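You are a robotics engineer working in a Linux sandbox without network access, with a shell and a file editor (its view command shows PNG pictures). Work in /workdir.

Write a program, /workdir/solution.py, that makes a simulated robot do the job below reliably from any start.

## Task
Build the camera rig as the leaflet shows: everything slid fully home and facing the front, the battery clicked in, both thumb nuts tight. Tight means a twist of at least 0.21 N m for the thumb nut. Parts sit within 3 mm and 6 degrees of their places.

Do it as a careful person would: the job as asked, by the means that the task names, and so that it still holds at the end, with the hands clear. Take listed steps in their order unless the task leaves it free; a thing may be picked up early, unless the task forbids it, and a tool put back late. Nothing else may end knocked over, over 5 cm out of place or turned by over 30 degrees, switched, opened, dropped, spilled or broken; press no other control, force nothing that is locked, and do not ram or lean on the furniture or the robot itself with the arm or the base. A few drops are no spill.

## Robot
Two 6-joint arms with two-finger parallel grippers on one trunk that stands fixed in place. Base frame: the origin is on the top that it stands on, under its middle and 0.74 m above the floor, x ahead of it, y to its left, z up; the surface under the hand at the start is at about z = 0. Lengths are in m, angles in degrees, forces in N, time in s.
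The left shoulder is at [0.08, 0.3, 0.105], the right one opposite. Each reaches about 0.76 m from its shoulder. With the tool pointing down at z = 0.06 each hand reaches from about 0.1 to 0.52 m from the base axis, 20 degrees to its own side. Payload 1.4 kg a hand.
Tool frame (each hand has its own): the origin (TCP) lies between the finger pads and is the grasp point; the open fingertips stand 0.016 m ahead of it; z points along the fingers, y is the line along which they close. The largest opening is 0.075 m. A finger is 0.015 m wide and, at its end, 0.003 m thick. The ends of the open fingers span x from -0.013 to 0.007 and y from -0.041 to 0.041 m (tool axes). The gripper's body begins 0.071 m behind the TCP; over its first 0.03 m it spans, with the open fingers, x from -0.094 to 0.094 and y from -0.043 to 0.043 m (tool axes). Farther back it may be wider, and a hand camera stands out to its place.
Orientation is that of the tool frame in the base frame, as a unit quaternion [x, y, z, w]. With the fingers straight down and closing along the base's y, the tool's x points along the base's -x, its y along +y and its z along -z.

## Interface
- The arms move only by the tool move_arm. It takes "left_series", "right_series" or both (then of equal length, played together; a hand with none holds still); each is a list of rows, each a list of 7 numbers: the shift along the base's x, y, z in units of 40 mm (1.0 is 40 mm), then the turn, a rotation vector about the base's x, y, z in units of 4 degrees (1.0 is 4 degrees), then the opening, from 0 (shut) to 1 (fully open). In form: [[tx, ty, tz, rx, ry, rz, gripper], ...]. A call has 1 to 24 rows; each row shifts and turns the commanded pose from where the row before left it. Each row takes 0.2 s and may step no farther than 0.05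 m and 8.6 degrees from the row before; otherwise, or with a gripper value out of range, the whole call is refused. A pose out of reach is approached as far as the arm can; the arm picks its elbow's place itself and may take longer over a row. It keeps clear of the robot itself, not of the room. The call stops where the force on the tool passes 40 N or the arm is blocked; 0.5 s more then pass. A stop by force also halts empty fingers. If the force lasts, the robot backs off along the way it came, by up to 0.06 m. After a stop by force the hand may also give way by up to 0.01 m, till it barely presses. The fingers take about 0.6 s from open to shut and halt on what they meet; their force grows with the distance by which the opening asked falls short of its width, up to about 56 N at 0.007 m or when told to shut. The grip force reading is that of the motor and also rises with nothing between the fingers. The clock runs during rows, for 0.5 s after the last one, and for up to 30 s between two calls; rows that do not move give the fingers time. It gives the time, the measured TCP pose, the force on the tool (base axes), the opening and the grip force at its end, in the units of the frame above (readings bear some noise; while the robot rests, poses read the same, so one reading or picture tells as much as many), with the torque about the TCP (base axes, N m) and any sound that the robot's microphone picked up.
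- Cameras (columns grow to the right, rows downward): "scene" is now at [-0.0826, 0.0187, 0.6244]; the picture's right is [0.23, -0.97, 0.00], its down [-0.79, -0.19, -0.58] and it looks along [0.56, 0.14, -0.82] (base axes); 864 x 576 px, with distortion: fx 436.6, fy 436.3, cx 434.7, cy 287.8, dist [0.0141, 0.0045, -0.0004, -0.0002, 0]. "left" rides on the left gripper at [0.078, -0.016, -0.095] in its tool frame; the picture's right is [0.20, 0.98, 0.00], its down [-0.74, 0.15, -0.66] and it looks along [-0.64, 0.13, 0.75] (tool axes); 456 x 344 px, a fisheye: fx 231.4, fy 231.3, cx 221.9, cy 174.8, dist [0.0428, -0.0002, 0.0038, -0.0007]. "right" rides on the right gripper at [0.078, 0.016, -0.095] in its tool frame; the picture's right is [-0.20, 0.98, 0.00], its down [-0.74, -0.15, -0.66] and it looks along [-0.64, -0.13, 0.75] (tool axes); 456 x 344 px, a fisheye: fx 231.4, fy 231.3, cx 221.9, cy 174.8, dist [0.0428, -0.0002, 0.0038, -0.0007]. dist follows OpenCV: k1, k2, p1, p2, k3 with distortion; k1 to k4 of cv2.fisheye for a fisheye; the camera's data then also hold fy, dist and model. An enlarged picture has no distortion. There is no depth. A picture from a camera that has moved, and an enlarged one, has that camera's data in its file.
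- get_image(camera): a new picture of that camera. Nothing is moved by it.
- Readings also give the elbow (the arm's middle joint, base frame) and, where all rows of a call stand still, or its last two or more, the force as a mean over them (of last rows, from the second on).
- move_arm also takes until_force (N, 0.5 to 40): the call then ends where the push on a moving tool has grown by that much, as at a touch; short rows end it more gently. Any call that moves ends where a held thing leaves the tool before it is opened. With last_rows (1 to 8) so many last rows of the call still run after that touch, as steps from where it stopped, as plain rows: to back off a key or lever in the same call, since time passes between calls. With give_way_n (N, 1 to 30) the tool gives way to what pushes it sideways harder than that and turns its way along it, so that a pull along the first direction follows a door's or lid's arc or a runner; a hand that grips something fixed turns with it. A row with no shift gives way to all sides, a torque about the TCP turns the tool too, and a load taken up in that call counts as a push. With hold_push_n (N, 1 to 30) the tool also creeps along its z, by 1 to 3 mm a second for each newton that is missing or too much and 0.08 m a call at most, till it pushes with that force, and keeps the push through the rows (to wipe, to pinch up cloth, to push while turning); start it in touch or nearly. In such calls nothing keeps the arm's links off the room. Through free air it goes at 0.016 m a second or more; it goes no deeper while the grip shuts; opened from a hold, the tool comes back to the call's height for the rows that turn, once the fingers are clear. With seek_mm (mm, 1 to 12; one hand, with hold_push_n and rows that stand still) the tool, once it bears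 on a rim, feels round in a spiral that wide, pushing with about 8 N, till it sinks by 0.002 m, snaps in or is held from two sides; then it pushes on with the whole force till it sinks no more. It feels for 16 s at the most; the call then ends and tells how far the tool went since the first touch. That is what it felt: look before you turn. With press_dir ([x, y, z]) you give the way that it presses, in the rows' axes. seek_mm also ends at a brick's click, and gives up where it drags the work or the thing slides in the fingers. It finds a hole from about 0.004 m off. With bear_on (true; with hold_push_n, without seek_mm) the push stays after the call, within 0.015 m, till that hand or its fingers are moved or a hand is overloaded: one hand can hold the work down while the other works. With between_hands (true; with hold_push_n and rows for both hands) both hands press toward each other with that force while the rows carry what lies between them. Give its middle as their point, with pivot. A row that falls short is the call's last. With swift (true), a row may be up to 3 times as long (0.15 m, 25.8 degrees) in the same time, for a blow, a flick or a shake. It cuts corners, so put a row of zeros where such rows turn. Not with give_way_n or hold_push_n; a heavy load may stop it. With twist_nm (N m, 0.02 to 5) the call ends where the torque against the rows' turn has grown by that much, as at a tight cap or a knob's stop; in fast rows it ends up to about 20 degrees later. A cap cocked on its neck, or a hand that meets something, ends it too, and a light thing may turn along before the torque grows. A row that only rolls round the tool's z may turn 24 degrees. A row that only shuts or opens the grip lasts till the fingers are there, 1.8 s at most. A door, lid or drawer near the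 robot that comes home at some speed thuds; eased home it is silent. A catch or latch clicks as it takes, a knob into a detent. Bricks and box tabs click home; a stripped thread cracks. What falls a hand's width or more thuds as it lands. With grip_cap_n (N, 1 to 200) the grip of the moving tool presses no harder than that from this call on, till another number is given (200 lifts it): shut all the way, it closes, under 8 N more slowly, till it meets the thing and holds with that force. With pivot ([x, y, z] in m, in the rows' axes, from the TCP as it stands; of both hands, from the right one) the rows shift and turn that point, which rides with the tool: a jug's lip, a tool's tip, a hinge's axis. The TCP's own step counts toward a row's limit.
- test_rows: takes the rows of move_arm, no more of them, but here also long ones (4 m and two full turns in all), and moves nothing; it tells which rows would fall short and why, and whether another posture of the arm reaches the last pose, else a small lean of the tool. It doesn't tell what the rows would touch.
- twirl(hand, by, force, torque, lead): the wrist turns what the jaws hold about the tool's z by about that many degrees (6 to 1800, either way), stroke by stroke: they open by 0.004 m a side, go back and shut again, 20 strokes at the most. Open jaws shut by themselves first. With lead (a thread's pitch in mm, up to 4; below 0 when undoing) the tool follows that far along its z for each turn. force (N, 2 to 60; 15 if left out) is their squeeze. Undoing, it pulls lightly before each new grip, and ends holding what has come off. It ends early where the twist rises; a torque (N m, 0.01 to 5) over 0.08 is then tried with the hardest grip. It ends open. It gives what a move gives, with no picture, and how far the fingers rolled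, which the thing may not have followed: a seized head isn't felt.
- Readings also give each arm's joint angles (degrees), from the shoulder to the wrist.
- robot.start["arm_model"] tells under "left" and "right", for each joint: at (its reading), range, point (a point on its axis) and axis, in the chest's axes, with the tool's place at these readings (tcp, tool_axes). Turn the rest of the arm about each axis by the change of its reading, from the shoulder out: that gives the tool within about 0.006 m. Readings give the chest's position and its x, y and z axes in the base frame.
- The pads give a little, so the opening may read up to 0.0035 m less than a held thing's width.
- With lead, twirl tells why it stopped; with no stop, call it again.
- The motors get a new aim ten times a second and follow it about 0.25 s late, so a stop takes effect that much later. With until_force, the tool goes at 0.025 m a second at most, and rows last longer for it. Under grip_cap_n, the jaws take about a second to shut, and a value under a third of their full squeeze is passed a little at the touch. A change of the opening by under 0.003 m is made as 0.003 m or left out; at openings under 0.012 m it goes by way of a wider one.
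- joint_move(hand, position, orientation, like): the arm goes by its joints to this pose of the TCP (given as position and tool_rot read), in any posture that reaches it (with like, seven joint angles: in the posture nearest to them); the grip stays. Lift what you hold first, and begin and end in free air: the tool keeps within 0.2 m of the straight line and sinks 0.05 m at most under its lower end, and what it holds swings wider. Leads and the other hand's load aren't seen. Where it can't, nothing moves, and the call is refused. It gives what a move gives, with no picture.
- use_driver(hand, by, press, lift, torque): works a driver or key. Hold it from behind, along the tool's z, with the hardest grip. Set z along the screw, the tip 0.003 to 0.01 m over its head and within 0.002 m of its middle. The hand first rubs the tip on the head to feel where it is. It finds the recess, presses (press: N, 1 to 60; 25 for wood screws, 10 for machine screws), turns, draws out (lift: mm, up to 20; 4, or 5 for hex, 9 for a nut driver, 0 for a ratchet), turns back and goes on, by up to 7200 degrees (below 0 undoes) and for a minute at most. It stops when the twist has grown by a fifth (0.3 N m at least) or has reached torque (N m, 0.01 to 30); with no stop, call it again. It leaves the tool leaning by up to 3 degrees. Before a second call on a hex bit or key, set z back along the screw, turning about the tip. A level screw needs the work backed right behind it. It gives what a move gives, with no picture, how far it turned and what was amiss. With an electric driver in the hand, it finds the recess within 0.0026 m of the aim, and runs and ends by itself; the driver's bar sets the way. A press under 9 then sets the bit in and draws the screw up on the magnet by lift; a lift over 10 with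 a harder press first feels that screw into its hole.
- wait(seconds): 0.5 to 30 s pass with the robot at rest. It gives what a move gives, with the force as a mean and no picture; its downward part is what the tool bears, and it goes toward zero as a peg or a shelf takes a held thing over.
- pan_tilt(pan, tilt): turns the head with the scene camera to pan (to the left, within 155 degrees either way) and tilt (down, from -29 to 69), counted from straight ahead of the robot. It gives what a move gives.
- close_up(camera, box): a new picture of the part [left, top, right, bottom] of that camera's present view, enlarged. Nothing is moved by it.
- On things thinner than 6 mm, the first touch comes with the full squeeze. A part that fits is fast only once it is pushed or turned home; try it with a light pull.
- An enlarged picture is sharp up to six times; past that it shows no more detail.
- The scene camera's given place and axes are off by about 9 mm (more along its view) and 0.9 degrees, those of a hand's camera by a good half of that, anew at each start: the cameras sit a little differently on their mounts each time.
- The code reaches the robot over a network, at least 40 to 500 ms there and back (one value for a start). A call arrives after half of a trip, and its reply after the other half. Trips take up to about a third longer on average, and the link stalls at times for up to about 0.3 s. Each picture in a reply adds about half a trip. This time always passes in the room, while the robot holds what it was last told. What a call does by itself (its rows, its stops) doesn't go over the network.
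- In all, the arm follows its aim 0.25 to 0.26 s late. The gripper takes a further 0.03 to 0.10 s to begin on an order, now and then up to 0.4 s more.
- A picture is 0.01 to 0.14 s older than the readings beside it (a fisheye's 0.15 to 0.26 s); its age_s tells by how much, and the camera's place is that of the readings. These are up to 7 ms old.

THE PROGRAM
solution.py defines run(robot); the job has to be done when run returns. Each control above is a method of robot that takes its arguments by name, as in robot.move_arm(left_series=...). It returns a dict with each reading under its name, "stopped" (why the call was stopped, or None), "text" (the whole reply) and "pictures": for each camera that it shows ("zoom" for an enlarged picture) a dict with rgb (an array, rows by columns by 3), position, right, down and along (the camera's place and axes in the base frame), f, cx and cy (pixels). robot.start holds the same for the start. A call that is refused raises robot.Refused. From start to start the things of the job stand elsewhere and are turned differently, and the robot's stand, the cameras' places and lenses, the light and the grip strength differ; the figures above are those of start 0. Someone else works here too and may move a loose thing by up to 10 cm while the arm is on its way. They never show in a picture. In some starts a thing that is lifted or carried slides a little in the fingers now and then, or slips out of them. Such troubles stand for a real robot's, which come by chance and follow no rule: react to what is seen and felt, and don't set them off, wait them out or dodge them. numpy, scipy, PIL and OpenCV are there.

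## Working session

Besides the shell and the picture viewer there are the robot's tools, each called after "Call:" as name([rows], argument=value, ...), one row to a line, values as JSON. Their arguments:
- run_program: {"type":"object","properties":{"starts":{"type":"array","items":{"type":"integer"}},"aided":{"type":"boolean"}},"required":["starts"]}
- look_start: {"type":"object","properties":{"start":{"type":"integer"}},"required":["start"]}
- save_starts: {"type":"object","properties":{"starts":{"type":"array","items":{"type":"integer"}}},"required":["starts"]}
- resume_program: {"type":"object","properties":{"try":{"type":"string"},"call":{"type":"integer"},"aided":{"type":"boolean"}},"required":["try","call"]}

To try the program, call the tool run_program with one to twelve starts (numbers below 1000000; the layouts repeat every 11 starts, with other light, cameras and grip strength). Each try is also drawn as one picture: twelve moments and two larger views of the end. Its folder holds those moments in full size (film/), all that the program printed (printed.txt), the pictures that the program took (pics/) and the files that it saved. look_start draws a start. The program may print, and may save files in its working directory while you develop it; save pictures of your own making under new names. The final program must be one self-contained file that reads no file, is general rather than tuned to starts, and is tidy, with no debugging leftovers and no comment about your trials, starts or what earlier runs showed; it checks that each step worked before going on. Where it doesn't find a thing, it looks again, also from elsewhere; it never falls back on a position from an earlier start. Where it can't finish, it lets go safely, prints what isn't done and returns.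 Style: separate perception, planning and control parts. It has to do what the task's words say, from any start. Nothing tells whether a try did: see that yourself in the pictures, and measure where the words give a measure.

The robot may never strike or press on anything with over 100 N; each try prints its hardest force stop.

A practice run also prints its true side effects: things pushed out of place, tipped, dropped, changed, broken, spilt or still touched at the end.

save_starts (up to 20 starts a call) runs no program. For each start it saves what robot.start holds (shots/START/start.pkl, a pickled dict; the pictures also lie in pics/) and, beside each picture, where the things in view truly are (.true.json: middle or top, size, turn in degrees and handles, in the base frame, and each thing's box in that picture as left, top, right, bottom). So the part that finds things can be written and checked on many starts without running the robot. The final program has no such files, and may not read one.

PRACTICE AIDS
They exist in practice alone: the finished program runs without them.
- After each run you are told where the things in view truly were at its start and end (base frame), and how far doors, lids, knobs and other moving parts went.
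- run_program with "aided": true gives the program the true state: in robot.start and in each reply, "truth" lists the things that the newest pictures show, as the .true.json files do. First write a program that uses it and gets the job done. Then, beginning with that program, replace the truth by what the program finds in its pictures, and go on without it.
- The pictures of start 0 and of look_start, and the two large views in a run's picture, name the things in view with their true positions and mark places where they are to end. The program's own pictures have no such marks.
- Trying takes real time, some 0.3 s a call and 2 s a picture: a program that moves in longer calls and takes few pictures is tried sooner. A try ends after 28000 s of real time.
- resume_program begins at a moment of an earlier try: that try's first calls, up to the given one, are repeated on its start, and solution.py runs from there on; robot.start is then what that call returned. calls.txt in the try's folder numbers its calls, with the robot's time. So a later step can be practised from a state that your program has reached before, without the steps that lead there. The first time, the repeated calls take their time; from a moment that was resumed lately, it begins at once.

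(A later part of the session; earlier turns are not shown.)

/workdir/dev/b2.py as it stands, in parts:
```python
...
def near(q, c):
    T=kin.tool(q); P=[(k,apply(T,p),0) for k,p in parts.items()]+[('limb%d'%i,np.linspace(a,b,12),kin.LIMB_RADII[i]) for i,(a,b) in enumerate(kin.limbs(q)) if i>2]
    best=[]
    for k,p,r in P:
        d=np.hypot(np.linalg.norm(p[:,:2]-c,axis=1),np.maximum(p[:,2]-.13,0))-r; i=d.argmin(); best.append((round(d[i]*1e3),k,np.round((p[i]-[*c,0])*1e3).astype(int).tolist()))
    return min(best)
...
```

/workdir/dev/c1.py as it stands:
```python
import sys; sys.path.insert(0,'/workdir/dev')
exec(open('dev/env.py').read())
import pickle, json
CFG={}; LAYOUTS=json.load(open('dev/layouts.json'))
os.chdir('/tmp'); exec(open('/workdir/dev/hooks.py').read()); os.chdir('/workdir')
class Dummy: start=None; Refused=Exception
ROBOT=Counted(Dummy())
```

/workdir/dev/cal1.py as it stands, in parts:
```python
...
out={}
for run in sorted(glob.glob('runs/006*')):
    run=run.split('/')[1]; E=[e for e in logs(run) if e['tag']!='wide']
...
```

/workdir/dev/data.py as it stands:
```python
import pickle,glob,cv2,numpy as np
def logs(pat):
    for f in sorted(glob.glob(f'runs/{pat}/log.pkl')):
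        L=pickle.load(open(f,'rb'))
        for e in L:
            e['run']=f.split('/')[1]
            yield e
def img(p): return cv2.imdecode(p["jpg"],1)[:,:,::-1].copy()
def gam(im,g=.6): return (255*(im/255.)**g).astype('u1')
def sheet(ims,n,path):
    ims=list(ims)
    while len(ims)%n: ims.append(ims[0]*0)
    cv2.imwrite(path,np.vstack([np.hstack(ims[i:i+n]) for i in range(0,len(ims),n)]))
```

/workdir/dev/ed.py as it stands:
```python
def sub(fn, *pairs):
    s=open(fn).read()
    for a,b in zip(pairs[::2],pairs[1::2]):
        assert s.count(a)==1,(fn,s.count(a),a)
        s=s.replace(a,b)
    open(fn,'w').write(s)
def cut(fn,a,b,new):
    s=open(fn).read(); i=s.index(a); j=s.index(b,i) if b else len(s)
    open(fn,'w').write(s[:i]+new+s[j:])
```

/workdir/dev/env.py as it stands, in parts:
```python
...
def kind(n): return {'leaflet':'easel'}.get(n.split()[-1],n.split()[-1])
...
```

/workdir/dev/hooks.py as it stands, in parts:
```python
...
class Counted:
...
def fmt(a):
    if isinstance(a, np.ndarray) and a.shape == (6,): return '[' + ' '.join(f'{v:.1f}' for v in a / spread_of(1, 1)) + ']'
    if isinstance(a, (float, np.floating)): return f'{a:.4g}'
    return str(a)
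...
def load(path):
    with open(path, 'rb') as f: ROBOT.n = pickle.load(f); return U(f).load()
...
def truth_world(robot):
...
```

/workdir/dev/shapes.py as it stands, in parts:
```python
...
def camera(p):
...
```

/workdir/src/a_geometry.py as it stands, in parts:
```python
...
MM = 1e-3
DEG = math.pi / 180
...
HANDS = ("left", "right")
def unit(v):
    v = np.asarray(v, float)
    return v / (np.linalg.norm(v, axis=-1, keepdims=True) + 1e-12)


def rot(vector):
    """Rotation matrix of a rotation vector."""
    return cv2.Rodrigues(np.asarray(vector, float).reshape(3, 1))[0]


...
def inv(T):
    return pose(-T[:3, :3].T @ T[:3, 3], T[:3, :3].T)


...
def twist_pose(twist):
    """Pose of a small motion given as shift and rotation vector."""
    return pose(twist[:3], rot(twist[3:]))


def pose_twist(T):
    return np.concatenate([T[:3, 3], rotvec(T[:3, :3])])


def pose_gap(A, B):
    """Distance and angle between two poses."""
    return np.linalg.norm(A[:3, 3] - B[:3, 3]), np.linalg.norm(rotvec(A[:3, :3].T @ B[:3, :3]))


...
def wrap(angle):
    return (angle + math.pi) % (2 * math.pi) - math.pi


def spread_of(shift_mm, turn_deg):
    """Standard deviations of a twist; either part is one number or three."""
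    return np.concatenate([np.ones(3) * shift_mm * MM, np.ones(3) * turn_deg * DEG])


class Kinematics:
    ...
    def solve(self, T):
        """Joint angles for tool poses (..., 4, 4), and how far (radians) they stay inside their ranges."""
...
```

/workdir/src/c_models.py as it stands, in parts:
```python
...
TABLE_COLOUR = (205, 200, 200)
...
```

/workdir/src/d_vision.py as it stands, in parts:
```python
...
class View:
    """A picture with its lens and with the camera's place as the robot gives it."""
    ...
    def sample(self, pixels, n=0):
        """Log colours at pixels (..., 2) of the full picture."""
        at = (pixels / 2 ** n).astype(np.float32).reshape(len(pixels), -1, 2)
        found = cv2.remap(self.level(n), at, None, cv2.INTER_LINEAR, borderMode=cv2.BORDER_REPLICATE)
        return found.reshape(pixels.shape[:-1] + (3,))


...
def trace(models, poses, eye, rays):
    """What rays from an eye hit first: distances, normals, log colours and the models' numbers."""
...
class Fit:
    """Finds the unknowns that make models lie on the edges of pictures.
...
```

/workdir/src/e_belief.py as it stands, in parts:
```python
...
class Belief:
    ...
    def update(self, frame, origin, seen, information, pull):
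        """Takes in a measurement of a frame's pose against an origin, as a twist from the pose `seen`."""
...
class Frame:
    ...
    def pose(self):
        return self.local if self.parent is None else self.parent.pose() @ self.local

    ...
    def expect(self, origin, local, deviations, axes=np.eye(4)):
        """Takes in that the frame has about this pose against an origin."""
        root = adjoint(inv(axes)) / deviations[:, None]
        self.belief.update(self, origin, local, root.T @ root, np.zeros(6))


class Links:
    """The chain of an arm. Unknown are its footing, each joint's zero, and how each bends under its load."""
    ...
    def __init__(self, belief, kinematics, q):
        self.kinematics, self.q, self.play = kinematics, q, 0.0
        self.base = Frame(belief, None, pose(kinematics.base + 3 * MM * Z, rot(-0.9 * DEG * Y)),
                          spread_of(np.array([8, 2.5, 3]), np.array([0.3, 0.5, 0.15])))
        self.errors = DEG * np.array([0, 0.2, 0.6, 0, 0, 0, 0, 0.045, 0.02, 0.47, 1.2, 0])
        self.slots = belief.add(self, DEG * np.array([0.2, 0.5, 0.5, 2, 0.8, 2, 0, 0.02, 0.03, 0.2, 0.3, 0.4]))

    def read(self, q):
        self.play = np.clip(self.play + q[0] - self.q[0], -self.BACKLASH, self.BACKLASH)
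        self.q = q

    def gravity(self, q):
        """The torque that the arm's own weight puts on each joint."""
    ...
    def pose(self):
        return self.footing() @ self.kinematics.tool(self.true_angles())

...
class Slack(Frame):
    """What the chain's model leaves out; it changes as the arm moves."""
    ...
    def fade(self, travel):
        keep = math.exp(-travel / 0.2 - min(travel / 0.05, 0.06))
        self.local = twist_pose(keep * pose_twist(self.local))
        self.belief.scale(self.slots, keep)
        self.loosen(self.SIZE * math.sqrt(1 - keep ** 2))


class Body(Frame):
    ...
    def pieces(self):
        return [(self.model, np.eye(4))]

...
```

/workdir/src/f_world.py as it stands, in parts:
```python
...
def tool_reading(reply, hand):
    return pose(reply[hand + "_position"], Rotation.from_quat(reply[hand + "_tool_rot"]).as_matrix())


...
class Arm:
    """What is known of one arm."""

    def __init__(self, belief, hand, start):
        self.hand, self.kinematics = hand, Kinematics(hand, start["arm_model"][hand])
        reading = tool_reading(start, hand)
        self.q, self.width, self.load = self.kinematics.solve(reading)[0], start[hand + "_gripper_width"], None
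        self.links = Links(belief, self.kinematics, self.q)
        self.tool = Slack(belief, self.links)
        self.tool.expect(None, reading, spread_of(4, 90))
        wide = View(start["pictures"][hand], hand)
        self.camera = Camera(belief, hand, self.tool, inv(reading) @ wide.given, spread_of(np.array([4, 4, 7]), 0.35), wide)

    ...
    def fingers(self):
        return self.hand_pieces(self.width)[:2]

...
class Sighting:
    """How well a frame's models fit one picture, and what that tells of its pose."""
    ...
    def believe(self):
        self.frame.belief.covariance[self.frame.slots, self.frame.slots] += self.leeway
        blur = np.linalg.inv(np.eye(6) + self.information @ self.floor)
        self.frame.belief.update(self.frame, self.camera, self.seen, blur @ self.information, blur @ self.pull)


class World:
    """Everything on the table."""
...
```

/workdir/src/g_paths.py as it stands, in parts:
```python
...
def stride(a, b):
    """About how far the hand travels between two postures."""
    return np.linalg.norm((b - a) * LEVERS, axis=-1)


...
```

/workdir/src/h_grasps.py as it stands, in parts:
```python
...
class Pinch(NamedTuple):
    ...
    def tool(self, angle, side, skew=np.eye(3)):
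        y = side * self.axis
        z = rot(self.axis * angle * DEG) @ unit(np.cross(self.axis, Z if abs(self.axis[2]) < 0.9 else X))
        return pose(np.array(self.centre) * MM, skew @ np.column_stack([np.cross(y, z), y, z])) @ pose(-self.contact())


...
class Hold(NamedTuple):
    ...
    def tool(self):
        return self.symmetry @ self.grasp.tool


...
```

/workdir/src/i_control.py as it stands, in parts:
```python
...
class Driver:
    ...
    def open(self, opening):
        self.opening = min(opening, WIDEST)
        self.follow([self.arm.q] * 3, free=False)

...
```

```bash
cd /workdir && python3 - <<'E'
import json
L=json.load(open('dev/layouts.json'))
for t in L['5']:
    if 'stand' in t['name']: t.update(centre=[0.427,0.301,0.082],yaw=-89.0)
    if 'leaflet' in t['name']: t.update(centre=[0.664,0.3,0.273])
json.dump(L,open('dev/layouts.json','w'))
E
cat >> dev/c1.py <<'E'
CFG['draw']=0
def pic_of(d): return dict(d['pic'],rgb=cv2.imdecode(d['pic']['jpg'],1))
def offline(run):
    S,D=pickle.load(open(f'runs/{run}/data.pkl','rb')); r=Dummy(); r.start=S; return Counted(r),D
def set_arms(w,d):
    for a,q,p in zip(w.arms,d['q'],d['play']):
        a.tool.fade(stride(a.q,q)); a.links.read(q); a.links.play=p; a.q=q
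RUNS=[f'033_start{n}' for n in [110,*range(100,110),9]]
E
cat > dev/c2.py <<'E'
exec(open('dev/c1.py').read())
out={}
for run in RUNS:
    R,D=offline(run); w=truth_world(R); t0=time.time()
    things=[b for b in w.bodies if b.kind!='easel']; models=[b.model for b in w.bodies]; poses=[b.pose() for b in w.bodies]
    want=[i for i,b in enumerate(w.bodies) if b.kind not in('easel',)]
    for d in D:
        if d['tag']=='mount':
            a=w.arms[HANDS.index(d['cam'])]; s=Sighting(w,View(pic_of(d),a.hand),a.camera,a.tool,a.fingers()); s.believe()
        if d['tag']!='cal': continue
        a=w.arms[HANDS.index(d['cam'])]; set_arms(w,d); v=View(pic_of(d),a.hand); T=a.tool.pose(); M=a.camera.local
        W=T@pose([-.044,0,-.166]); Mw=inv(W)@T@M
        fm=[m for m,_ in a.fingers()]
        def place(x):
            c=W@twist_pose(x)@Mw
            return [c],poses+[c@inv(M)@l for _,l in a.fingers()]
        f=max((Fit([v],models+fm,want,place,np.diag(spread_of(9*k,2.2*k)**2)).run(searches=4) for k in (1,1.7)),key=lambda f:f.score)
        out.setdefault((run,a.hand),[]).append(dict(q=a.q,play=a.links.play,tool=W@twist_pose(f.x)@inv(W)@T,score=f.score,cov=f.covariance,x=f.x,q0=w.arms[HANDS.index(d['cam'])].kinematics.solve(tool_reading(R.start,a.hand))[0]))
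    for h in HANDS: print(run[4:],h[0],' '.join(f"{o['score']:.2f}:{np.linalg.norm(o['tool'][:3,3]-w.arms[HANDS.index(h)].kinematics.tool(o['q'])[:3,3])*1e3:.0f}mm,{pose_gap(o['tool'],w.arms[HANDS.index(h)].kinematics.tool(o['q']))[1]/DEG:.1f}" for o in out[run,h]))
pickle.dump(out,open('dev/c2.pkl','wb'))
E
time python3 dev/c2.py
```

```text
start110 l 0.84:6mm,4.4 0.89:11mm,4.4 0.91:10mm,2.5 0.86:16mm,4.0 0.89:19mm,3.7
start110 r 0.86:5mm,2.3 0.86:9mm,3.5 0.90:9mm,4.1 0.90:7mm,4.0 0.89:5mm,3.0
start100 l 0.80:7mm,2.4 0.87:12mm,2.4 0.90:14mm,1.9 0.87:14mm,2.5 0.91:4mm,2.3
start100 r 0.75:3mm,1.3 0.81:8mm,2.8 0.70:5mm,3.1 0.71:6mm,2.6 0.74:8mm,1.7
start101 l 0.87:11mm,2.7 0.85:6mm,1.6 0.85:11mm,0.9 0.72:8mm,2.5 0.74:12mm,1.7
start101 r 0.87:2mm,1.3 0.80:6mm,1.7 0.85:2mm,1.6 0.88:5mm,0.9 0.85:2mm,0.8
start102 l 0.77:13mm,4.7 0.90:13mm,4.4 0.77:14mm,4.3 0.84:16mm,2.5 0.86:11mm,3.4
start102 r 0.91:5mm,3.8 0.86:12mm,3.1 0.89:13mm,2.0 0.88:11mm,2.0 0.84:8mm,1.7
start103 l 0.85:10mm,3.5 0.82:12mm,4.8 0.81:4mm,2.7 0.78:12mm,3.7 0.81:17mm,2.8
start103 r 0.82:13mm,4.3 0.83:10mm,4.0 0.84:10mm,3.7 0.80:16mm,2.9 0.73:12mm,3.4
start104 l 0.96:12mm,3.4 0.74:18mm,3.5 0.83:19mm,3.4 0.93:5mm,3.3 0.92:5mm,3.9
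start104 r 0.88:3mm,2.5 0.86:4mm,2.5 0.81:11mm,2.3 0.88:9mm,2.7 0.73:4mm,2.6
start105 l 0.85:10mm,4.8 0.94:9mm,5.8 0.97:7mm,4.7 0.86:9mm,2.0 0.86:12mm,3.7
start105 r 0.78:8mm,3.9 0.76:8mm,3.9 0.74:12mm,2.6 0.74:10mm,1.9 0.78:9mm,3.3
start106 l 0.90:11mm,4.8 0.87:14mm,5.3 0.72:20mm,4.0 0.86:6mm,3.1 0.90:8mm,5.2
start106 r 0.78:2mm,1.9 0.89:4mm,2.4 0.89:5mm,2.8 0.93:6mm,2.6 0.92:4mm,2.7
start107 l 0.74:16mm,5.8 0.75:18mm,6.5 0.74:18mm,4.8 0.74:18mm,5.2 0.81:15mm,5.8
start107 r 0.89:9mm,2.8 0.93:15mm,2.5 0.85:11mm,3.3 0.87:10mm,4.0 0.82:6mm,2.3
start108 l 0.76:12mm,1.9 0.82:12mm,3.3 0.86:8mm,1.3 0.81:9mm,1.8 0.79:10mm,3.6
start108 r 0.82:32mm,9.5 0.76:23mm,7.8 0.78:36mm,7.7 0.81:38mm,5.5 0.69:19mm,5.3
start109 l 0.87:3mm,0.9 0.92:6mm,1.1 0.74:5mm,0.7 0.83:3mm,1.0 0.79:2mm,1.2
start109 r 0.71:4mm,0.8 0.62:7mm,0.3 0.67:5mm,0.6 0.71:7mm,0.8 0.74:4mm,0.3
start9 l 0.90:7mm,2.2 0.86:6mm,1.2 0.91:9mm,2.8 0.88:14mm,1.4 0.85:11mm,1.9
start9 r 0.76:24mm,8.8 0.81:37mm,7.4 0.52:46mm,2.5 0.80:30mm,5.6 0.78:37mm,6.7
real	0m41.969s
user	0m40.809s
sys	0m1.381s
```

```bash
cd /workdir && cat > dev/c3.py <<'E'
exec(open('dev/c1.py').read())
out=pickle.load(open('dev/c2.pkl','rb')); R,D=offline(RUNS[0]); w=World(R)
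X_=[]
for (run,h),O in out.items():
    O=[o for o in O if o['score']>.6]; a=w.arms[HANDS.index(h)]; L=a.links; K=a.kinematics
    def tool(x,q,play=0):
        B=pose(K.base)@twist_pose(x[:6])@pose(-K.base)
        return B@K.tool(q+x[6:12]+x[12:18]*L.gravity(q)-play*np.eye(6)[0])
    m=np.r_[0,0,3*MM,0,-.9*DEG,0,DEG*np.array([0,0.2,0.6,0,0,0,0,0.045,0.02,0.47,1.2,0])]
    pr=np.r_[spread_of([15,15,10],[.6,.6,.2]),DEG*np.array([1,1.5,1.5,4,4,4,.001,.02,.03,.2,.3,.4])]
    def res(x): return np.array([pose_twist(inv(tool(x,o['q'],o['play']))@o['tool']) for o in O])
    s=optimize.least_squares(lambda x:np.r_[(res(x)/spread_of(1.5,.35)).ravel(),(x-m)/pr],m,x_scale=pr,loss='soft_l1'); x=s.x; e=res(x)
    q0=O[0]['q0']; d0=tool(x,q0)[:3,3]-K.tool(q0)[:3,3]
    print(run[9:].rjust(3),h[0],'base',fmt(x[:6]),'zero',(x[6:12]/DEG).round(1),'rms %.1f %.2f'%(np.sqrt((e[:,:3]**2).mean())*1e3,np.sqrt((e[:,3:]**2).mean())/DEG),'start',(d0*1e3).round(0),(q0/DEG).round(0)[[0,1,2,5]])
    X_.append(x)
X_=np.array(X_); u=np.r_[spread_of(1,1),np.ones(12)*DEG]; print(X_.mean(0)/u); print(X_.std(0)/u)
E
python3 dev/c3.py
```

```text
110 l base [12.6 2.5 -0.1 -0.1 -0.9 0.0] zero [ 0.1  0.3  0.6  2.7 -0.3 -1.6] rms 1.4 0.17 start [-3.  2.  1.] [-1. 25. 77. -1.]
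110 r base [6.7 -1.5 -0.2 0.0 -0.8 -0.0] zero [-0.6  0.5 -0.1  1.1  2.2 -2.8] rms 1.4 0.28 start [2. 0. 0.] [-16.  24.  75. -16.]
100 l base [-6.9 -0.7 0.4 -0.4 -1.2 -0.0] zero [-0.3  1.  -0.5 -1.9  0.4  0.7] rms 1.4 0.32 start [ 1. -0. -1.] [-1. 25. 75. -1.]
100 r base [3.1 1.2 4.3 0.1 -0.4 -0.0] zero [-0.4  0.2  0.5  0.8 -0.1 -1.2] rms 1.5 0.22 start [-3. -3.  1.] [ 0. 25. 74.  1.]
101 l base [5.0 1.9 -2.6 -0.1 -0.0 0.0] zero [ 0.2 -0.4 -0.4  1.8  0.2 -0.9] rms 2.1 0.32 start [-1.  4.  0.] [-1. 25. 75. -1.]
101 r base [0.1 -2.1 2.2 0.0 -0.9 0.0] zero [ 0.2  0.6  0.3 -1.1 -0.5  1.3] rms 0.7 0.12 start [ 1. -1. -0.] [ 0. 25. 74.  1.]
102 l base [-11.2 -0.0 3.2 -0.0 -0.8 0.0] zero [ 0.2  0.3  0.1 -3.  -0.2  2.2] rms 1.8 0.15 start [-1.  2.  1.] [-0. 25. 75. -1.]
102 r base [9.8 -1.6 3.2 -0.1 -1.0 -0.0] zero [-0.1  0.2  1.4  1.   0.5  1.9] rms 1.3 0.26 start [-3.  1.  1.] [  1.   4. 100.   1.]
103 l base [11.6 0.1 -2.1 -0.2 -0.7 -0.0] zero [-0.5  0.2 -0.2  2.7  1.5 -0.7] rms 1.9 0.90 start [ 2. -7. -1.] [ 50.   4. 103.  50.]
103 r base [13.5 -6.6 3.0 -1.0 -1.1 -0.0] zero [-0.4  0.3  0.1  1.9  0.8  1.6] rms 0.9 0.24 start [ 3. -3.  7.] [ 1. 25. 74.  1.]
104 l base [14.5 1.2 1.4 0.6 -1.3 -0.0] zero [-0.6  0.4  1.   2.1  1.3 -0.9] rms 1.2 0.34 start [  6. -12.   0.] [62. 21. 80. 62.]
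104 r base [5.0 1.3 0.0 -0.3 -1.1 0.0] zero [ 0.   0.1  0.1  0.7 -0.9 -0.6] rms 1.1 0.20 start [-1. -1.  4.] [ 0. 25. 74.  1.]
105 l base [9.4 4.5 2.6 0.6 -1.3 0.0] zero [ 0.2  0.4  0.8  1.5 -0.7 -4.3] rms 1.8 0.30 start [-2. -1.  4.] [-1. 25. 75. -1.]
105 r base [7.1 -1.9 1.8 0.1 -0.8 -0.0] zero [-0.8  0.6  0.4  1.2  1.3  1.9] rms 0.9 0.14 start [-1. -2.  1.] [ 1. 25. 74.  1.]
106 l base [12.1 3.1 -0.4 0.4 -0.7 -0.0] zero [-0.1  0.   0.3  2.4  0.2 -2.9] rms 1.7 0.34 start [-1.  0.  2.] [-0. 25. 75. -0.]
106 r base [-0.6 1.6 2.2 0.2 -0.6 -0.0] zero [-0.2 -0.   0.6 -0.5  0.2 -2.3] rms 0.8 0.12 start [-2. -1.  1.] [ 1. 26. 73.  1.]
107 l base [-12.9 5.1 2.5 0.0 -0.9 0.0] zero [ 0.8  0.6  0.  -4.3 -2.5 -4.5] rms 0.9 0.18 start [ 3. -1. -1.] [-1. 25. 75. -1.]
107 r base [-5.8 -1.7 1.8 -0.5 -0.3 -0.0] zero [-0.1 -0.  -0.9 -1.2  0.2 -1.9] rms 1.6 0.37 start [-2. -9.  6.] [-59.   2. 103. -59.]
108 l base [-5.3 6.3 -0.8 0.4 -0.9 0.0] zero [ 0.1  0.2 -0.4 -1.5 -1.5 -2.1] rms 1.1 0.42 start [1. 0. 1.] [-0. 25. 75. -1.]
108 r base [28.8 -4.4 2.5 1.1 -1.0 0.0] zero [0.8 0.2 2.7 4.4 0.4 3.6] rms 2.1 0.56 start [-4.  0. -0.] [  1.   4. 101.   1.]
109 l base [2.7 -0.3 5.3 0.2 -1.0 0.0] zero [ 0.2  0.1  1.2 -0.4 -0.1 -0.2] rms 1.4 0.20 start [-2. -0.  4.] [-1. 25. 74. -0.]
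109 r base [-3.0 -1.1 0.6 0.0 -0.8 -0.0] zero [-0.4  0.5 -0.2 -0.3  0.5 -0.1] rms 0.8 0.25 start [-3. -1.  1.] [  1.   4. 100.   1.]
  9 l base [-4.8 4.1 0.3 0.6 -0.2 0.0] zero [ 0.5 -0.5 -0.6 -1.1 -1.8 -0.7] rms 1.3 0.27 start [ 1. -0.  3.] [-0. 25. 75. -1.]
  9 r base [27.7 -7.8 -2.8 0.3 -0.7 -0.0] zero [-0.1  0.3  1.   5.   1.3  3.5] rms 1.2 0.47 start [ 1. -3. -1.] [  1.   4. 101.   1.]
[ 4.97  0.14  1.18  0.09 -0.81 -0.   -0.06  0.25  0.33  0.6   0.1  -0.46 -0.    0.05  0.02  0.47  1.23  0.  ]
[10.45  3.36  2.06  0.41  0.32  0.01  0.4   0.31  0.77  2.16  1.06  2.15  0.    0.01  0.    0.03  0.05  0.01]
```

```bash
cd /workdir && python3 - <<'E'
exec(open('dev/ed.py').read())
sub('src/e_belief.py','spread_of(np.array([8, 2.5, 3]), np.array([0.3, 0.5, 0.15])))','spread_of([30, 15, 15], [0.35, 0.4, 0.15]))',
'pose(kinematics.base + 3 * MM * Z, rot(-0.9 * DEG * Y))','pose(kinematics.base, rot(-0.8 * DEG * Y))',
'DEG * np.array([0, 0.2, 0.6, 0, 0, 0, 0, 0.045,','DEG * np.array([0, 0.25, 0.35, 0, 0, 0, 0, 0.045,',
'[0.2, 0.5, 0.5, 2, 0.8, 2, 0, 0.02,','[0.4, 0.4, 0.7, 2.5, 1.4, 2.5, 0, 0.02,')
sub('src/f_world.py','''        self.links = Links(belief, self.kinematics, self.q)
        self.tool = Slack(belief, self.links)
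        self.tool.expect(None, reading, spread_of(4, 90))
''','''        self.links = Links(belief, self.kinematics, self.ZEROED_AT)
        self.tool = Slack(belief, self.links)
        self.tool.expect(None, self.kinematics.tool(self.ZEROED_AT), spread_of(2.5, 90))
        self.links.read(self.q)
''','''    """What is known of one arm."""

''','''    """What is known of one arm. Its readings place the TCP best in the middle of its field, pointing down."""

    ZEROED_AT = np.array([0, 25, 75, 80, 0, 0]) * DEG

''')
E
cat > /tmp/t.py <<'E'
exec(open('dev/c1.py').read())
rows=[]
for run in [RUNS[i] for i in (0,3,4,5,8,10)]:
    R,D=offline(run); rows.append(np.hstack([cv2.resize(pic_of(d)['rgb'][:,:,::-1],(480,320),interpolation=cv2.INTER_AREA) for d in D if d['tag'][0]=='parked']))
cv2.imwrite('out/a.png',np.vstack(rows))
E
python3 /tmp/t.py
```

```text
(no output)
```

View /workdir/out/a.png

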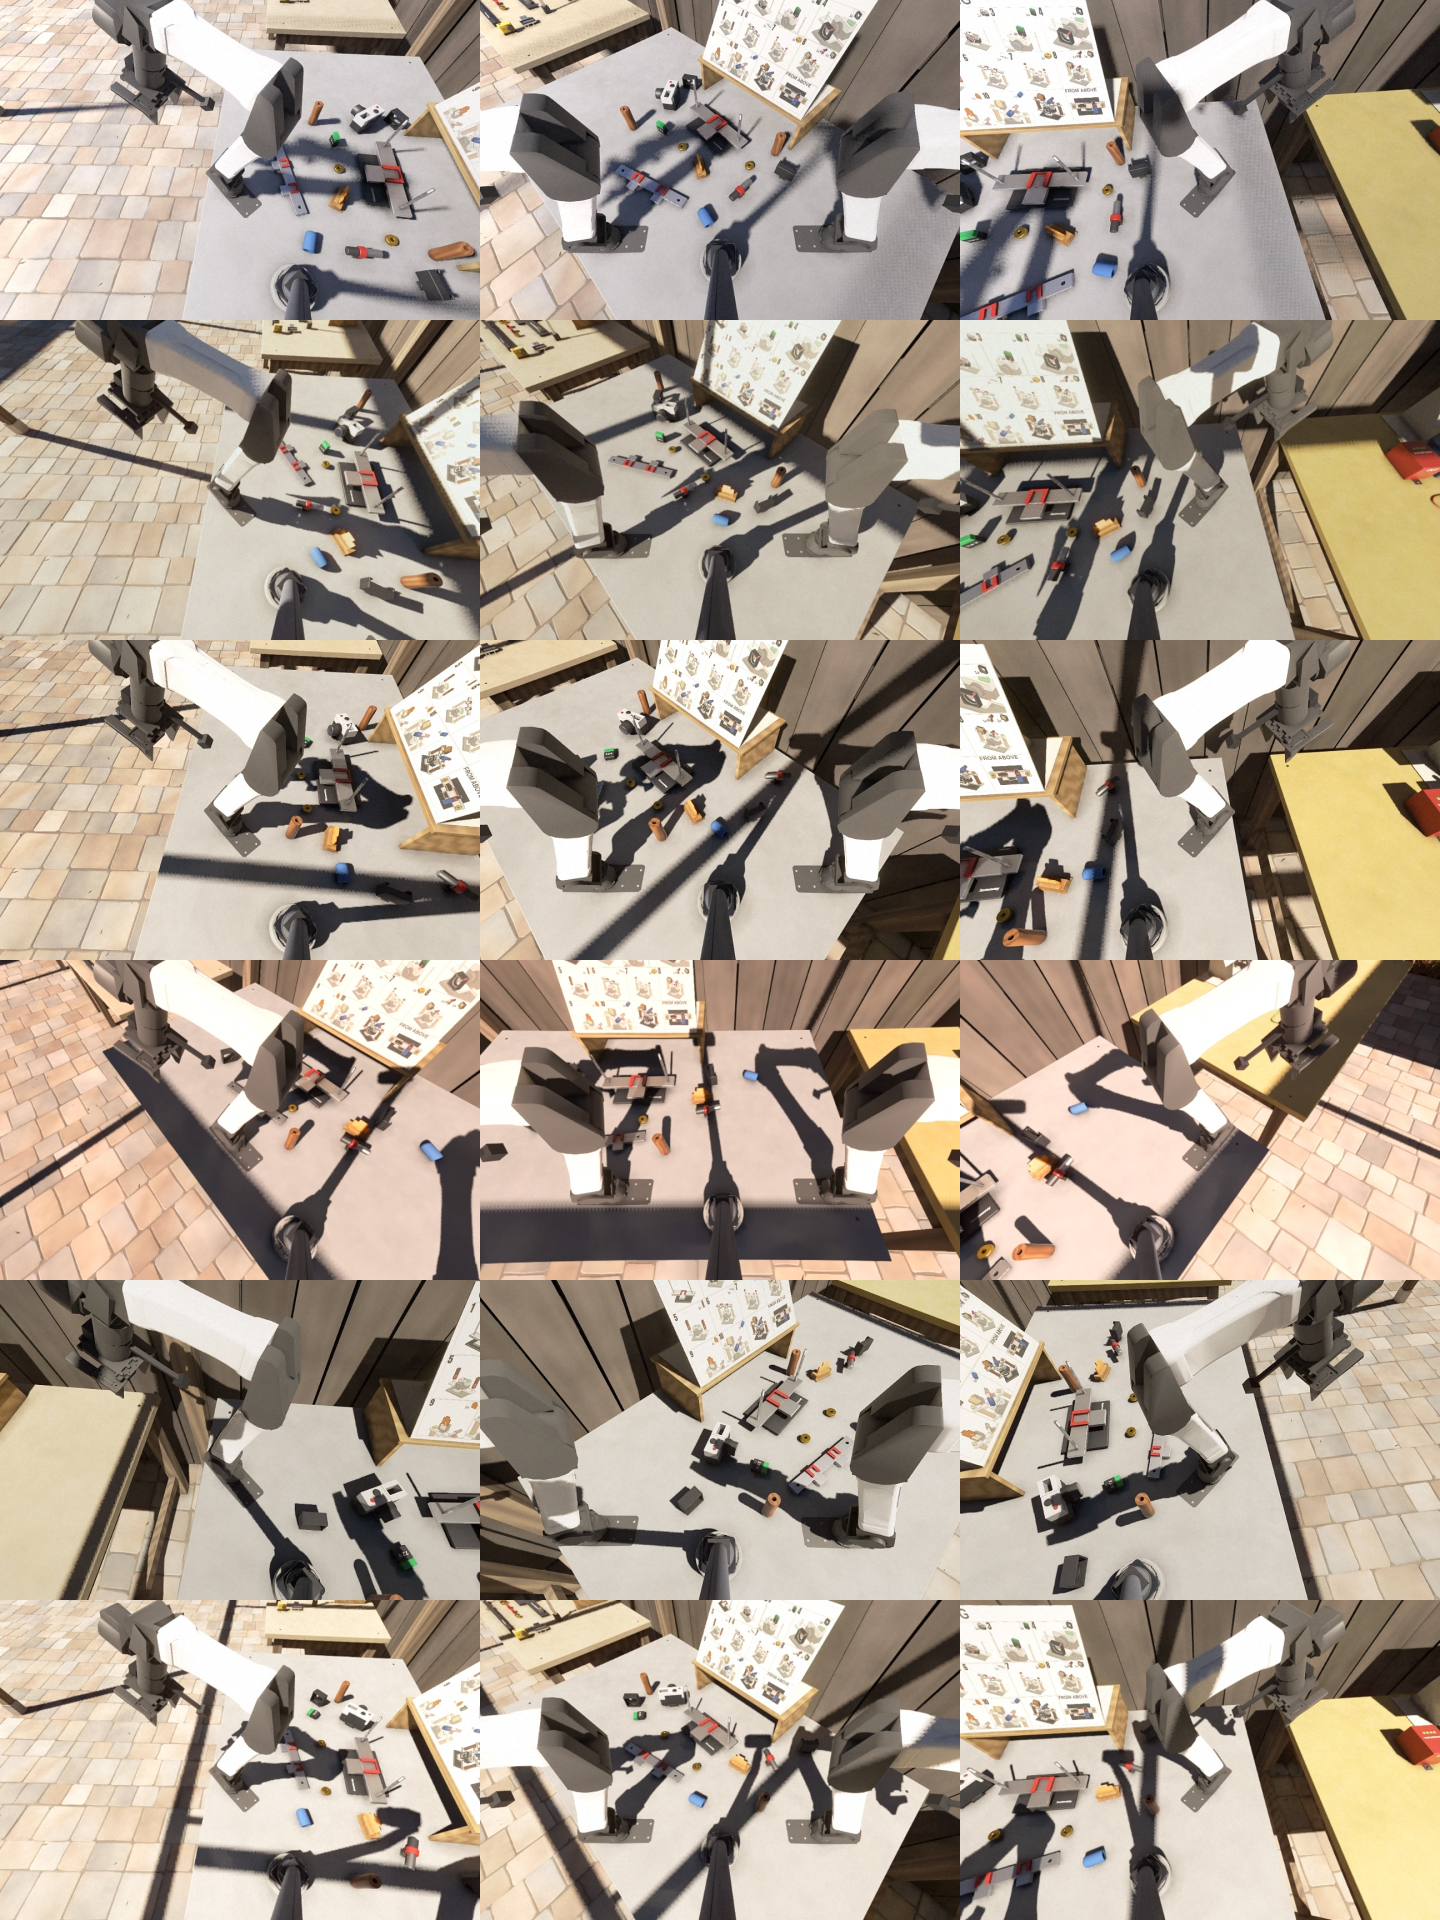

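```bash
cd /workdir && cat > dev/c4.py <<'E'
exec(open('dev/c1.py').read())
cal={}; samples={}
names={v:k for k,v in globals().items() if isinstance(v,tuple) and len(v)==3 and k.isupper() and isinstance(v[0],int) and v[0]>20}
for run in RUNS:
    R,D=offline(run); w=truth_world(R); T=[d for d in D if d['tag'][0]=='parkedtile']; set_arms(w,T[0])
    views=[View(pic_of(d),'scene') for d in T]
    models=[b.model for b in w.bodies]; poses=[b.pose() for b in w.bodies]; want=[i for i,b in enumerate(w.bodies) if b.kind not in('easel',)]
    for a in w.arms:
        for m,l in a.pieces(): models.append(m); poses.append(a.tool.pose()@l)
    f=Fit(views,models,want,lambda x:([v.given@twist_pose(x) for v in views],poses),np.diag(spread_of([6,6,12],.7)**2)).run(searches=3)
    cal[run]=f.x; print(run[9:],fmt(f.x),' '.join(f'{w.bodies[i].kind[:3]}{f.support[i]:.2f}' for i in want))
    for v in views:
        C=v.given@twist_pose(f.x); yy,xx=np.mgrid[2:v.size[1]-2:2,2:v.size[0]-2:2]; px=np.c_[xx.ravel(),yy.ravel()]
        rays=unit(np.c_[(px-v.centre)/v.f,np.ones(len(px))])@C[:3,:3].T
        t,n,col,which=trace(models,poses,C[:3,3],rays); c=v.sample(px[:,None].astype(float))[:,0]
        P=C[:3,3]+rays*np.minimum(t,9)[:,None]; near=(which<0)&(np.linalg.norm(P[:,:2]-[.3,0],axis=1)<.35)
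        if near.sum()<500: continue
        L=c[near].mean(1); white=np.median(c[near][L>np.percentile(L,60)],0); samples.setdefault('table',[]).append((c[near]-white)[::20])
        key=np.nan_to_num(col).sum(1).reshape(xx.shape); inner=(ndimage.maximum_filter(key,3)==ndimage.minimum_filter(key,3)).ravel()&np.isin(which,want)
        for p,nm in names.items():
            m=inner&(np.abs(col-np.log(np.array(p)+12.)).sum(1)<1e-6)
            if m.any(): samples.setdefault(nm,[]).append((c[m]-white)[np.random.permutation(m.sum())[:150]])
pickle.dump(cal,open('dev/c4.pkl','wb'))
B=np.array([[1,1,1],[1,0,-1],[-.5,1,-.5]])/np.array([[3],[2**.5],[1.5**.5]])
for nm,s in samples.items():
    s=np.vstack(s)@B.T; e=B@(np.log(np.array(globals().get(nm,TABLE_COLOUR))+12.)-np.log(np.array(TABLE_COLOUR)+12.))
    print(nm.ljust(7),'L %.2f'%e[0],np.percentile(s[:,0],[5,25,50,75,95]),'hue %.2f'%np.hypot(*e[1:]),np.percentile(np.hypot(s[:,1],s[:,2]),[5,25,50,75,95]),'ang %.0f'%(np.arctan2(e[2],e[1])/DEG),np.percentile(wrap(np.arctan2(s[:,2],s[:,1])-np.arctan2(e[2],e[1]))/DEG,[5,25,50,75,95]).round(0))
E
time python3 dev/c4.py
```

```text
110 [0.1 -3.8 -1.6 0.3 0.2 -0.1] sta0.53 cam0.58 hoo0.48 gri0.41 gri0.44 bar0.50 lig0.49 fil0.32 mic0.53 win0.42 bat0.44 nut0.50 nut0.52 hol0.44Traceback (most recent call last):
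  File "/workdir/dev/c4.py", line 15, in <module>
    t,n,col,which=trace(models,poses,C[:3,3],rays); c=v.sample(px[:,None].astype(float))[:,0]
                                                      ~~~~~~~~^^^^^^^^^^^^^^^^^^^^^^^^^^
  File "src/d_vision.py", line 54, in sample
    found = cv2.remap(self.level(n), at, None, cv2.INTER_LINEAR, borderMode=cv2.BORDER_REPLICATE)
cv2.error: OpenCV(4.12.0) /io/opencv/modules/imgproc/src/imgwarp.cpp:1713: error: (-215:Assertion failed) dst.cols < SHRT_MAX && dst.rows < SHRT_MAX && src.cols < SHRT_MAX && src.rows < SHRT_MAX in function 'remap'


real	0m1.096s
user	0m0.887s
sys	0m0.142s
```

```bash
cd /workdir && sed -i 's/c=v.sample(px\[:,None\].astype(float))\[:,0\]/c=v.sample(px.reshape(xx.shape+(2,)).astype(float)).reshape(-1,3)/' dev/c4.py && time python3 dev/c4.py
```

```text
110 [0.1 -3.8 -1.6 0.3 0.2 -0.1] sta0.53 cam0.58 hoo0.48 gri0.41 gri0.44 bar0.50 lig0.49 fil0.32 mic0.53 win0.42 bat0.44 nut0.50 nut0.52 hol0.44
100 [-3.8 2.9 2.4 0.3 0.5 -0.5] sta0.56 cam0.47 hoo0.00 gri0.26 gri0.35 bar0.55 lig0.42 fil0.48 mic0.56 win0.33 bat0.24 nut0.45 nut0.41 hol0.55
101 [-2.4 -8.7 1.3 0.0 0.2 -0.7] sta0.57 cam0.54 hoo0.57 gri0.40 gri0.38 bar0.00 lig0.55 fil0.31 mic0.49 win0.37 bat0.29 nut0.48 nut0.51 hol0.46
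102 [1.7 8.4 11.3 -0.1 1.0 -0.0] sta0.46 cam0.52 hoo0.46 gri0.51 gri0.35 bar0.43 lig0.46 fil0.27 mic0.40 win0.36 bat0.38 nut0.40 nut0.51 hol0.34
103 [0.3 -1.6 0.2 0.0 0.5 -0.4] sta0.52 cam0.56 hoo0.00 gri0.40 gri0.33 bar0.00 lig0.50 fil0.22 mic0.45 win0.37 bat0.28 nut0.44 nut0.50 hol0.36
104 [1.2 3.1 12.8 -0.4 -0.3 0.3] sta0.51 cam0.00 hoo0.49 gri0.33 bar0.48 lig0.41 fil0.17 mic0.47 win0.45 bat0.00 nut0.00 nut0.40 hol0.41 gri0.00
105 [-0.2 -0.6 11.4 0.3 -0.9 -0.5] sta0.51 cam0.47 hoo0.40 gri0.41 gri0.33 bar0.52 lig0.52 fil0.19 mic0.45 win0.33 bat0.24 nut0.41 nut0.50 hol0.40
106 [-5.6 0.2 -15.6 0.6 -0.1 -1.2] sta0.49 cam0.52 hoo0.56 gri0.41 gri0.36 bar0.54 lig0.40 fil0.30 mic0.46 win0.35 bat0.27 nut0.40 nut0.54 hol0.43
107 [8.9 -4.1 -0.1 0.8 -0.4 -0.4] sta0.60 cam0.51 hoo0.54 gri0.35 gri0.54 bar0.50 lig0.60 fil0.44 mic0.38 win0.00 bat0.25 nut0.49 nut0.43 hol0.53
108 [5.4 -5.4 -2.3 -0.5 1.0 -0.4] sta0.51 cam0.57 hoo0.60 gri0.41 gri0.36 bar0.63 lig0.46 fil0.38 mic0.41 win0.30 bat0.39 nut0.43 nut0.44 hol0.36
109 [2.6 -0.6 -17.0 0.4 0.2 -0.2] sta0.53 cam0.50 hoo0.45 gri0.36 gri0.30 bar0.49 lig0.40 fil0.17 mic0.47 win0.41 bat0.25 nut0.46 nut0.44 hol0.34
9 [3.8 -7.5 -1.3 -0.1 -0.1 -1.0] sta0.43 cam0.54 hoo0.61 gri0.40 gri0.35 bar0.64 lig0.57 fil0.37 mic0.43 win0.34 bat0.46 nut0.40 nut0.53 hol0.35
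table   L 0.00 [-1.34 -1.01 -0.03 -0.    0.01] hue 0.00 [0.   0.   0.01 0.05 0.16] ang 0 [-169. -140.  -35.   16.  159.]
DARK    L -1.05 [-2.05 -1.48 -0.98 -0.84 -0.51] hue 0.04 [0.01 0.03 0.05 0.07 0.19] ang -178 [-89.  28. 123. 161. 176.]
SLATE   L -0.63 [-1.74 -1.23 -0.83 -0.7  -0.17] hue 0.04 [0.01 0.03 0.05 0.07 0.19] ang -173 [  6.  59. 133. 155. 169.]
GREY    L -0.14 [-0.91 -0.53 -0.33 -0.22  0.01] hue 0.02 [0.01 0.02 0.04 0.07 0.16] ang -167 [ -4.  35. 138. 159. 170.]
WHITE   L 0.07 [-0.97 -0.42  0.08  0.14  0.21] hue 0.03 [0.01 0.02 0.03 0.04 0.09] ang 179 [-55.   5.  13.  39. 172.]
RED     L -0.65 [-1.61 -1.22 -0.64 -0.5  -0.26] hue 0.86 [0.33 0.56 0.65 0.78 0.9 ] ang -25 [-9. -2. -0.  1.  3.]
GREEN   L -0.50 [-1.84 -1.22 -0.92 -0.47 -0.24] hue 0.61 [0.01 0.03 0.07 0.51 0.63] ang 115 [-155. -122.   -4.    2.  160.]
WOOD    L -0.53 [-1.51 -1.   -0.61 -0.46 -0.32] hue 0.67 [0.21 0.34 0.45 0.5  0.55] ang 2 [-14.  -7.  -4.  -1.   2.]
BRASS   L -0.57 [-1.79 -1.23 -0.9  -0.76 -0.41] hue 0.92 [0.41 0.65 0.76 0.84 0.93] ang 21 [-8. -4. -3. -2. -0.]
BLUE    L -0.28 [-1.52 -0.6  -0.27 -0.18 -0.13] hue 0.47 [0.28 0.34 0.41 0.48 0.62] ang 178 [-3. -1.  2.  5. 11.]
ORANGE  L -0.36 [-1.28 -0.35 -0.11 -0.05  0.03] hue 0.83 [0.13 0.18 0.37 0.65 1.14] ang 13 [-6. -0.  3.  9. 19.]
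PINE    L -0.31 [-1.55 -0.69 -0.32 -0.21 -0.12] hue 0.49 [0.22 0.33 0.4  0.46 0.53] ang 10 [-17.  -6.  -1.   2.   5.]
STEEL   L -0.50 [-1.88 -1.67 -1.44 -0.8  -0.54] hue 0.01 [0.03 0.04 0.06 0.09 0.29] ang 31 [-174. -116.  -55.  -36.  174.]
real	0m12.697s
user	0m12.580s
sys	0m0.224s
```

```bash
cd /workdir && cat > /tmp/t.py <<'E'
exec(open('dev/c1.py').read())
from data import logs, sheet
ims=[]
for want in ('battery','filter'):
  n=0
  for run in sorted(glob.glob('runs/006*')):
    for e in logs(run.split('/')[1]):
        if e['tag']!='wide' and want in e['tag']['name']:
            im=cv2.imdecode(e['pic']['zoom']['jpg'],1)[:,:,::-1]; h,w_=im.shape[:2]; s=int(h*.36)
            im=gam(cv2.resize(im[h//2-s:h//2+s,w_//2-s:w_//2+s],(200,200),interpolation=cv2.INTER_AREA),.7).copy()
            cv2.putText(im,f"{run[14:]} y{e['tag']['yaw']:.0f} t{e['tag']['tilt']}",(2,12),0,.45,(255,0,255),1); ims.append(im); n+=1
  while len(ims)%7: ims.append(ims[0]*0)
sheet(ims,7,'out/a.png')
S,D=pickle.load(open('runs/033_start100/data.pkl','rb')); print([t for t in S['truth'] if 'batt' in t['name']])
E
python3 /tmp/t.py
```

```text
[{'name': 'camera battery', 'centre': [0.283, 0.26, 0.008], 'size': [0.034, 0.016, 0.043], 'yaw': -106.0, 'tilt': 90, 'foot_top_z': [0.0, 0.016]}]
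```

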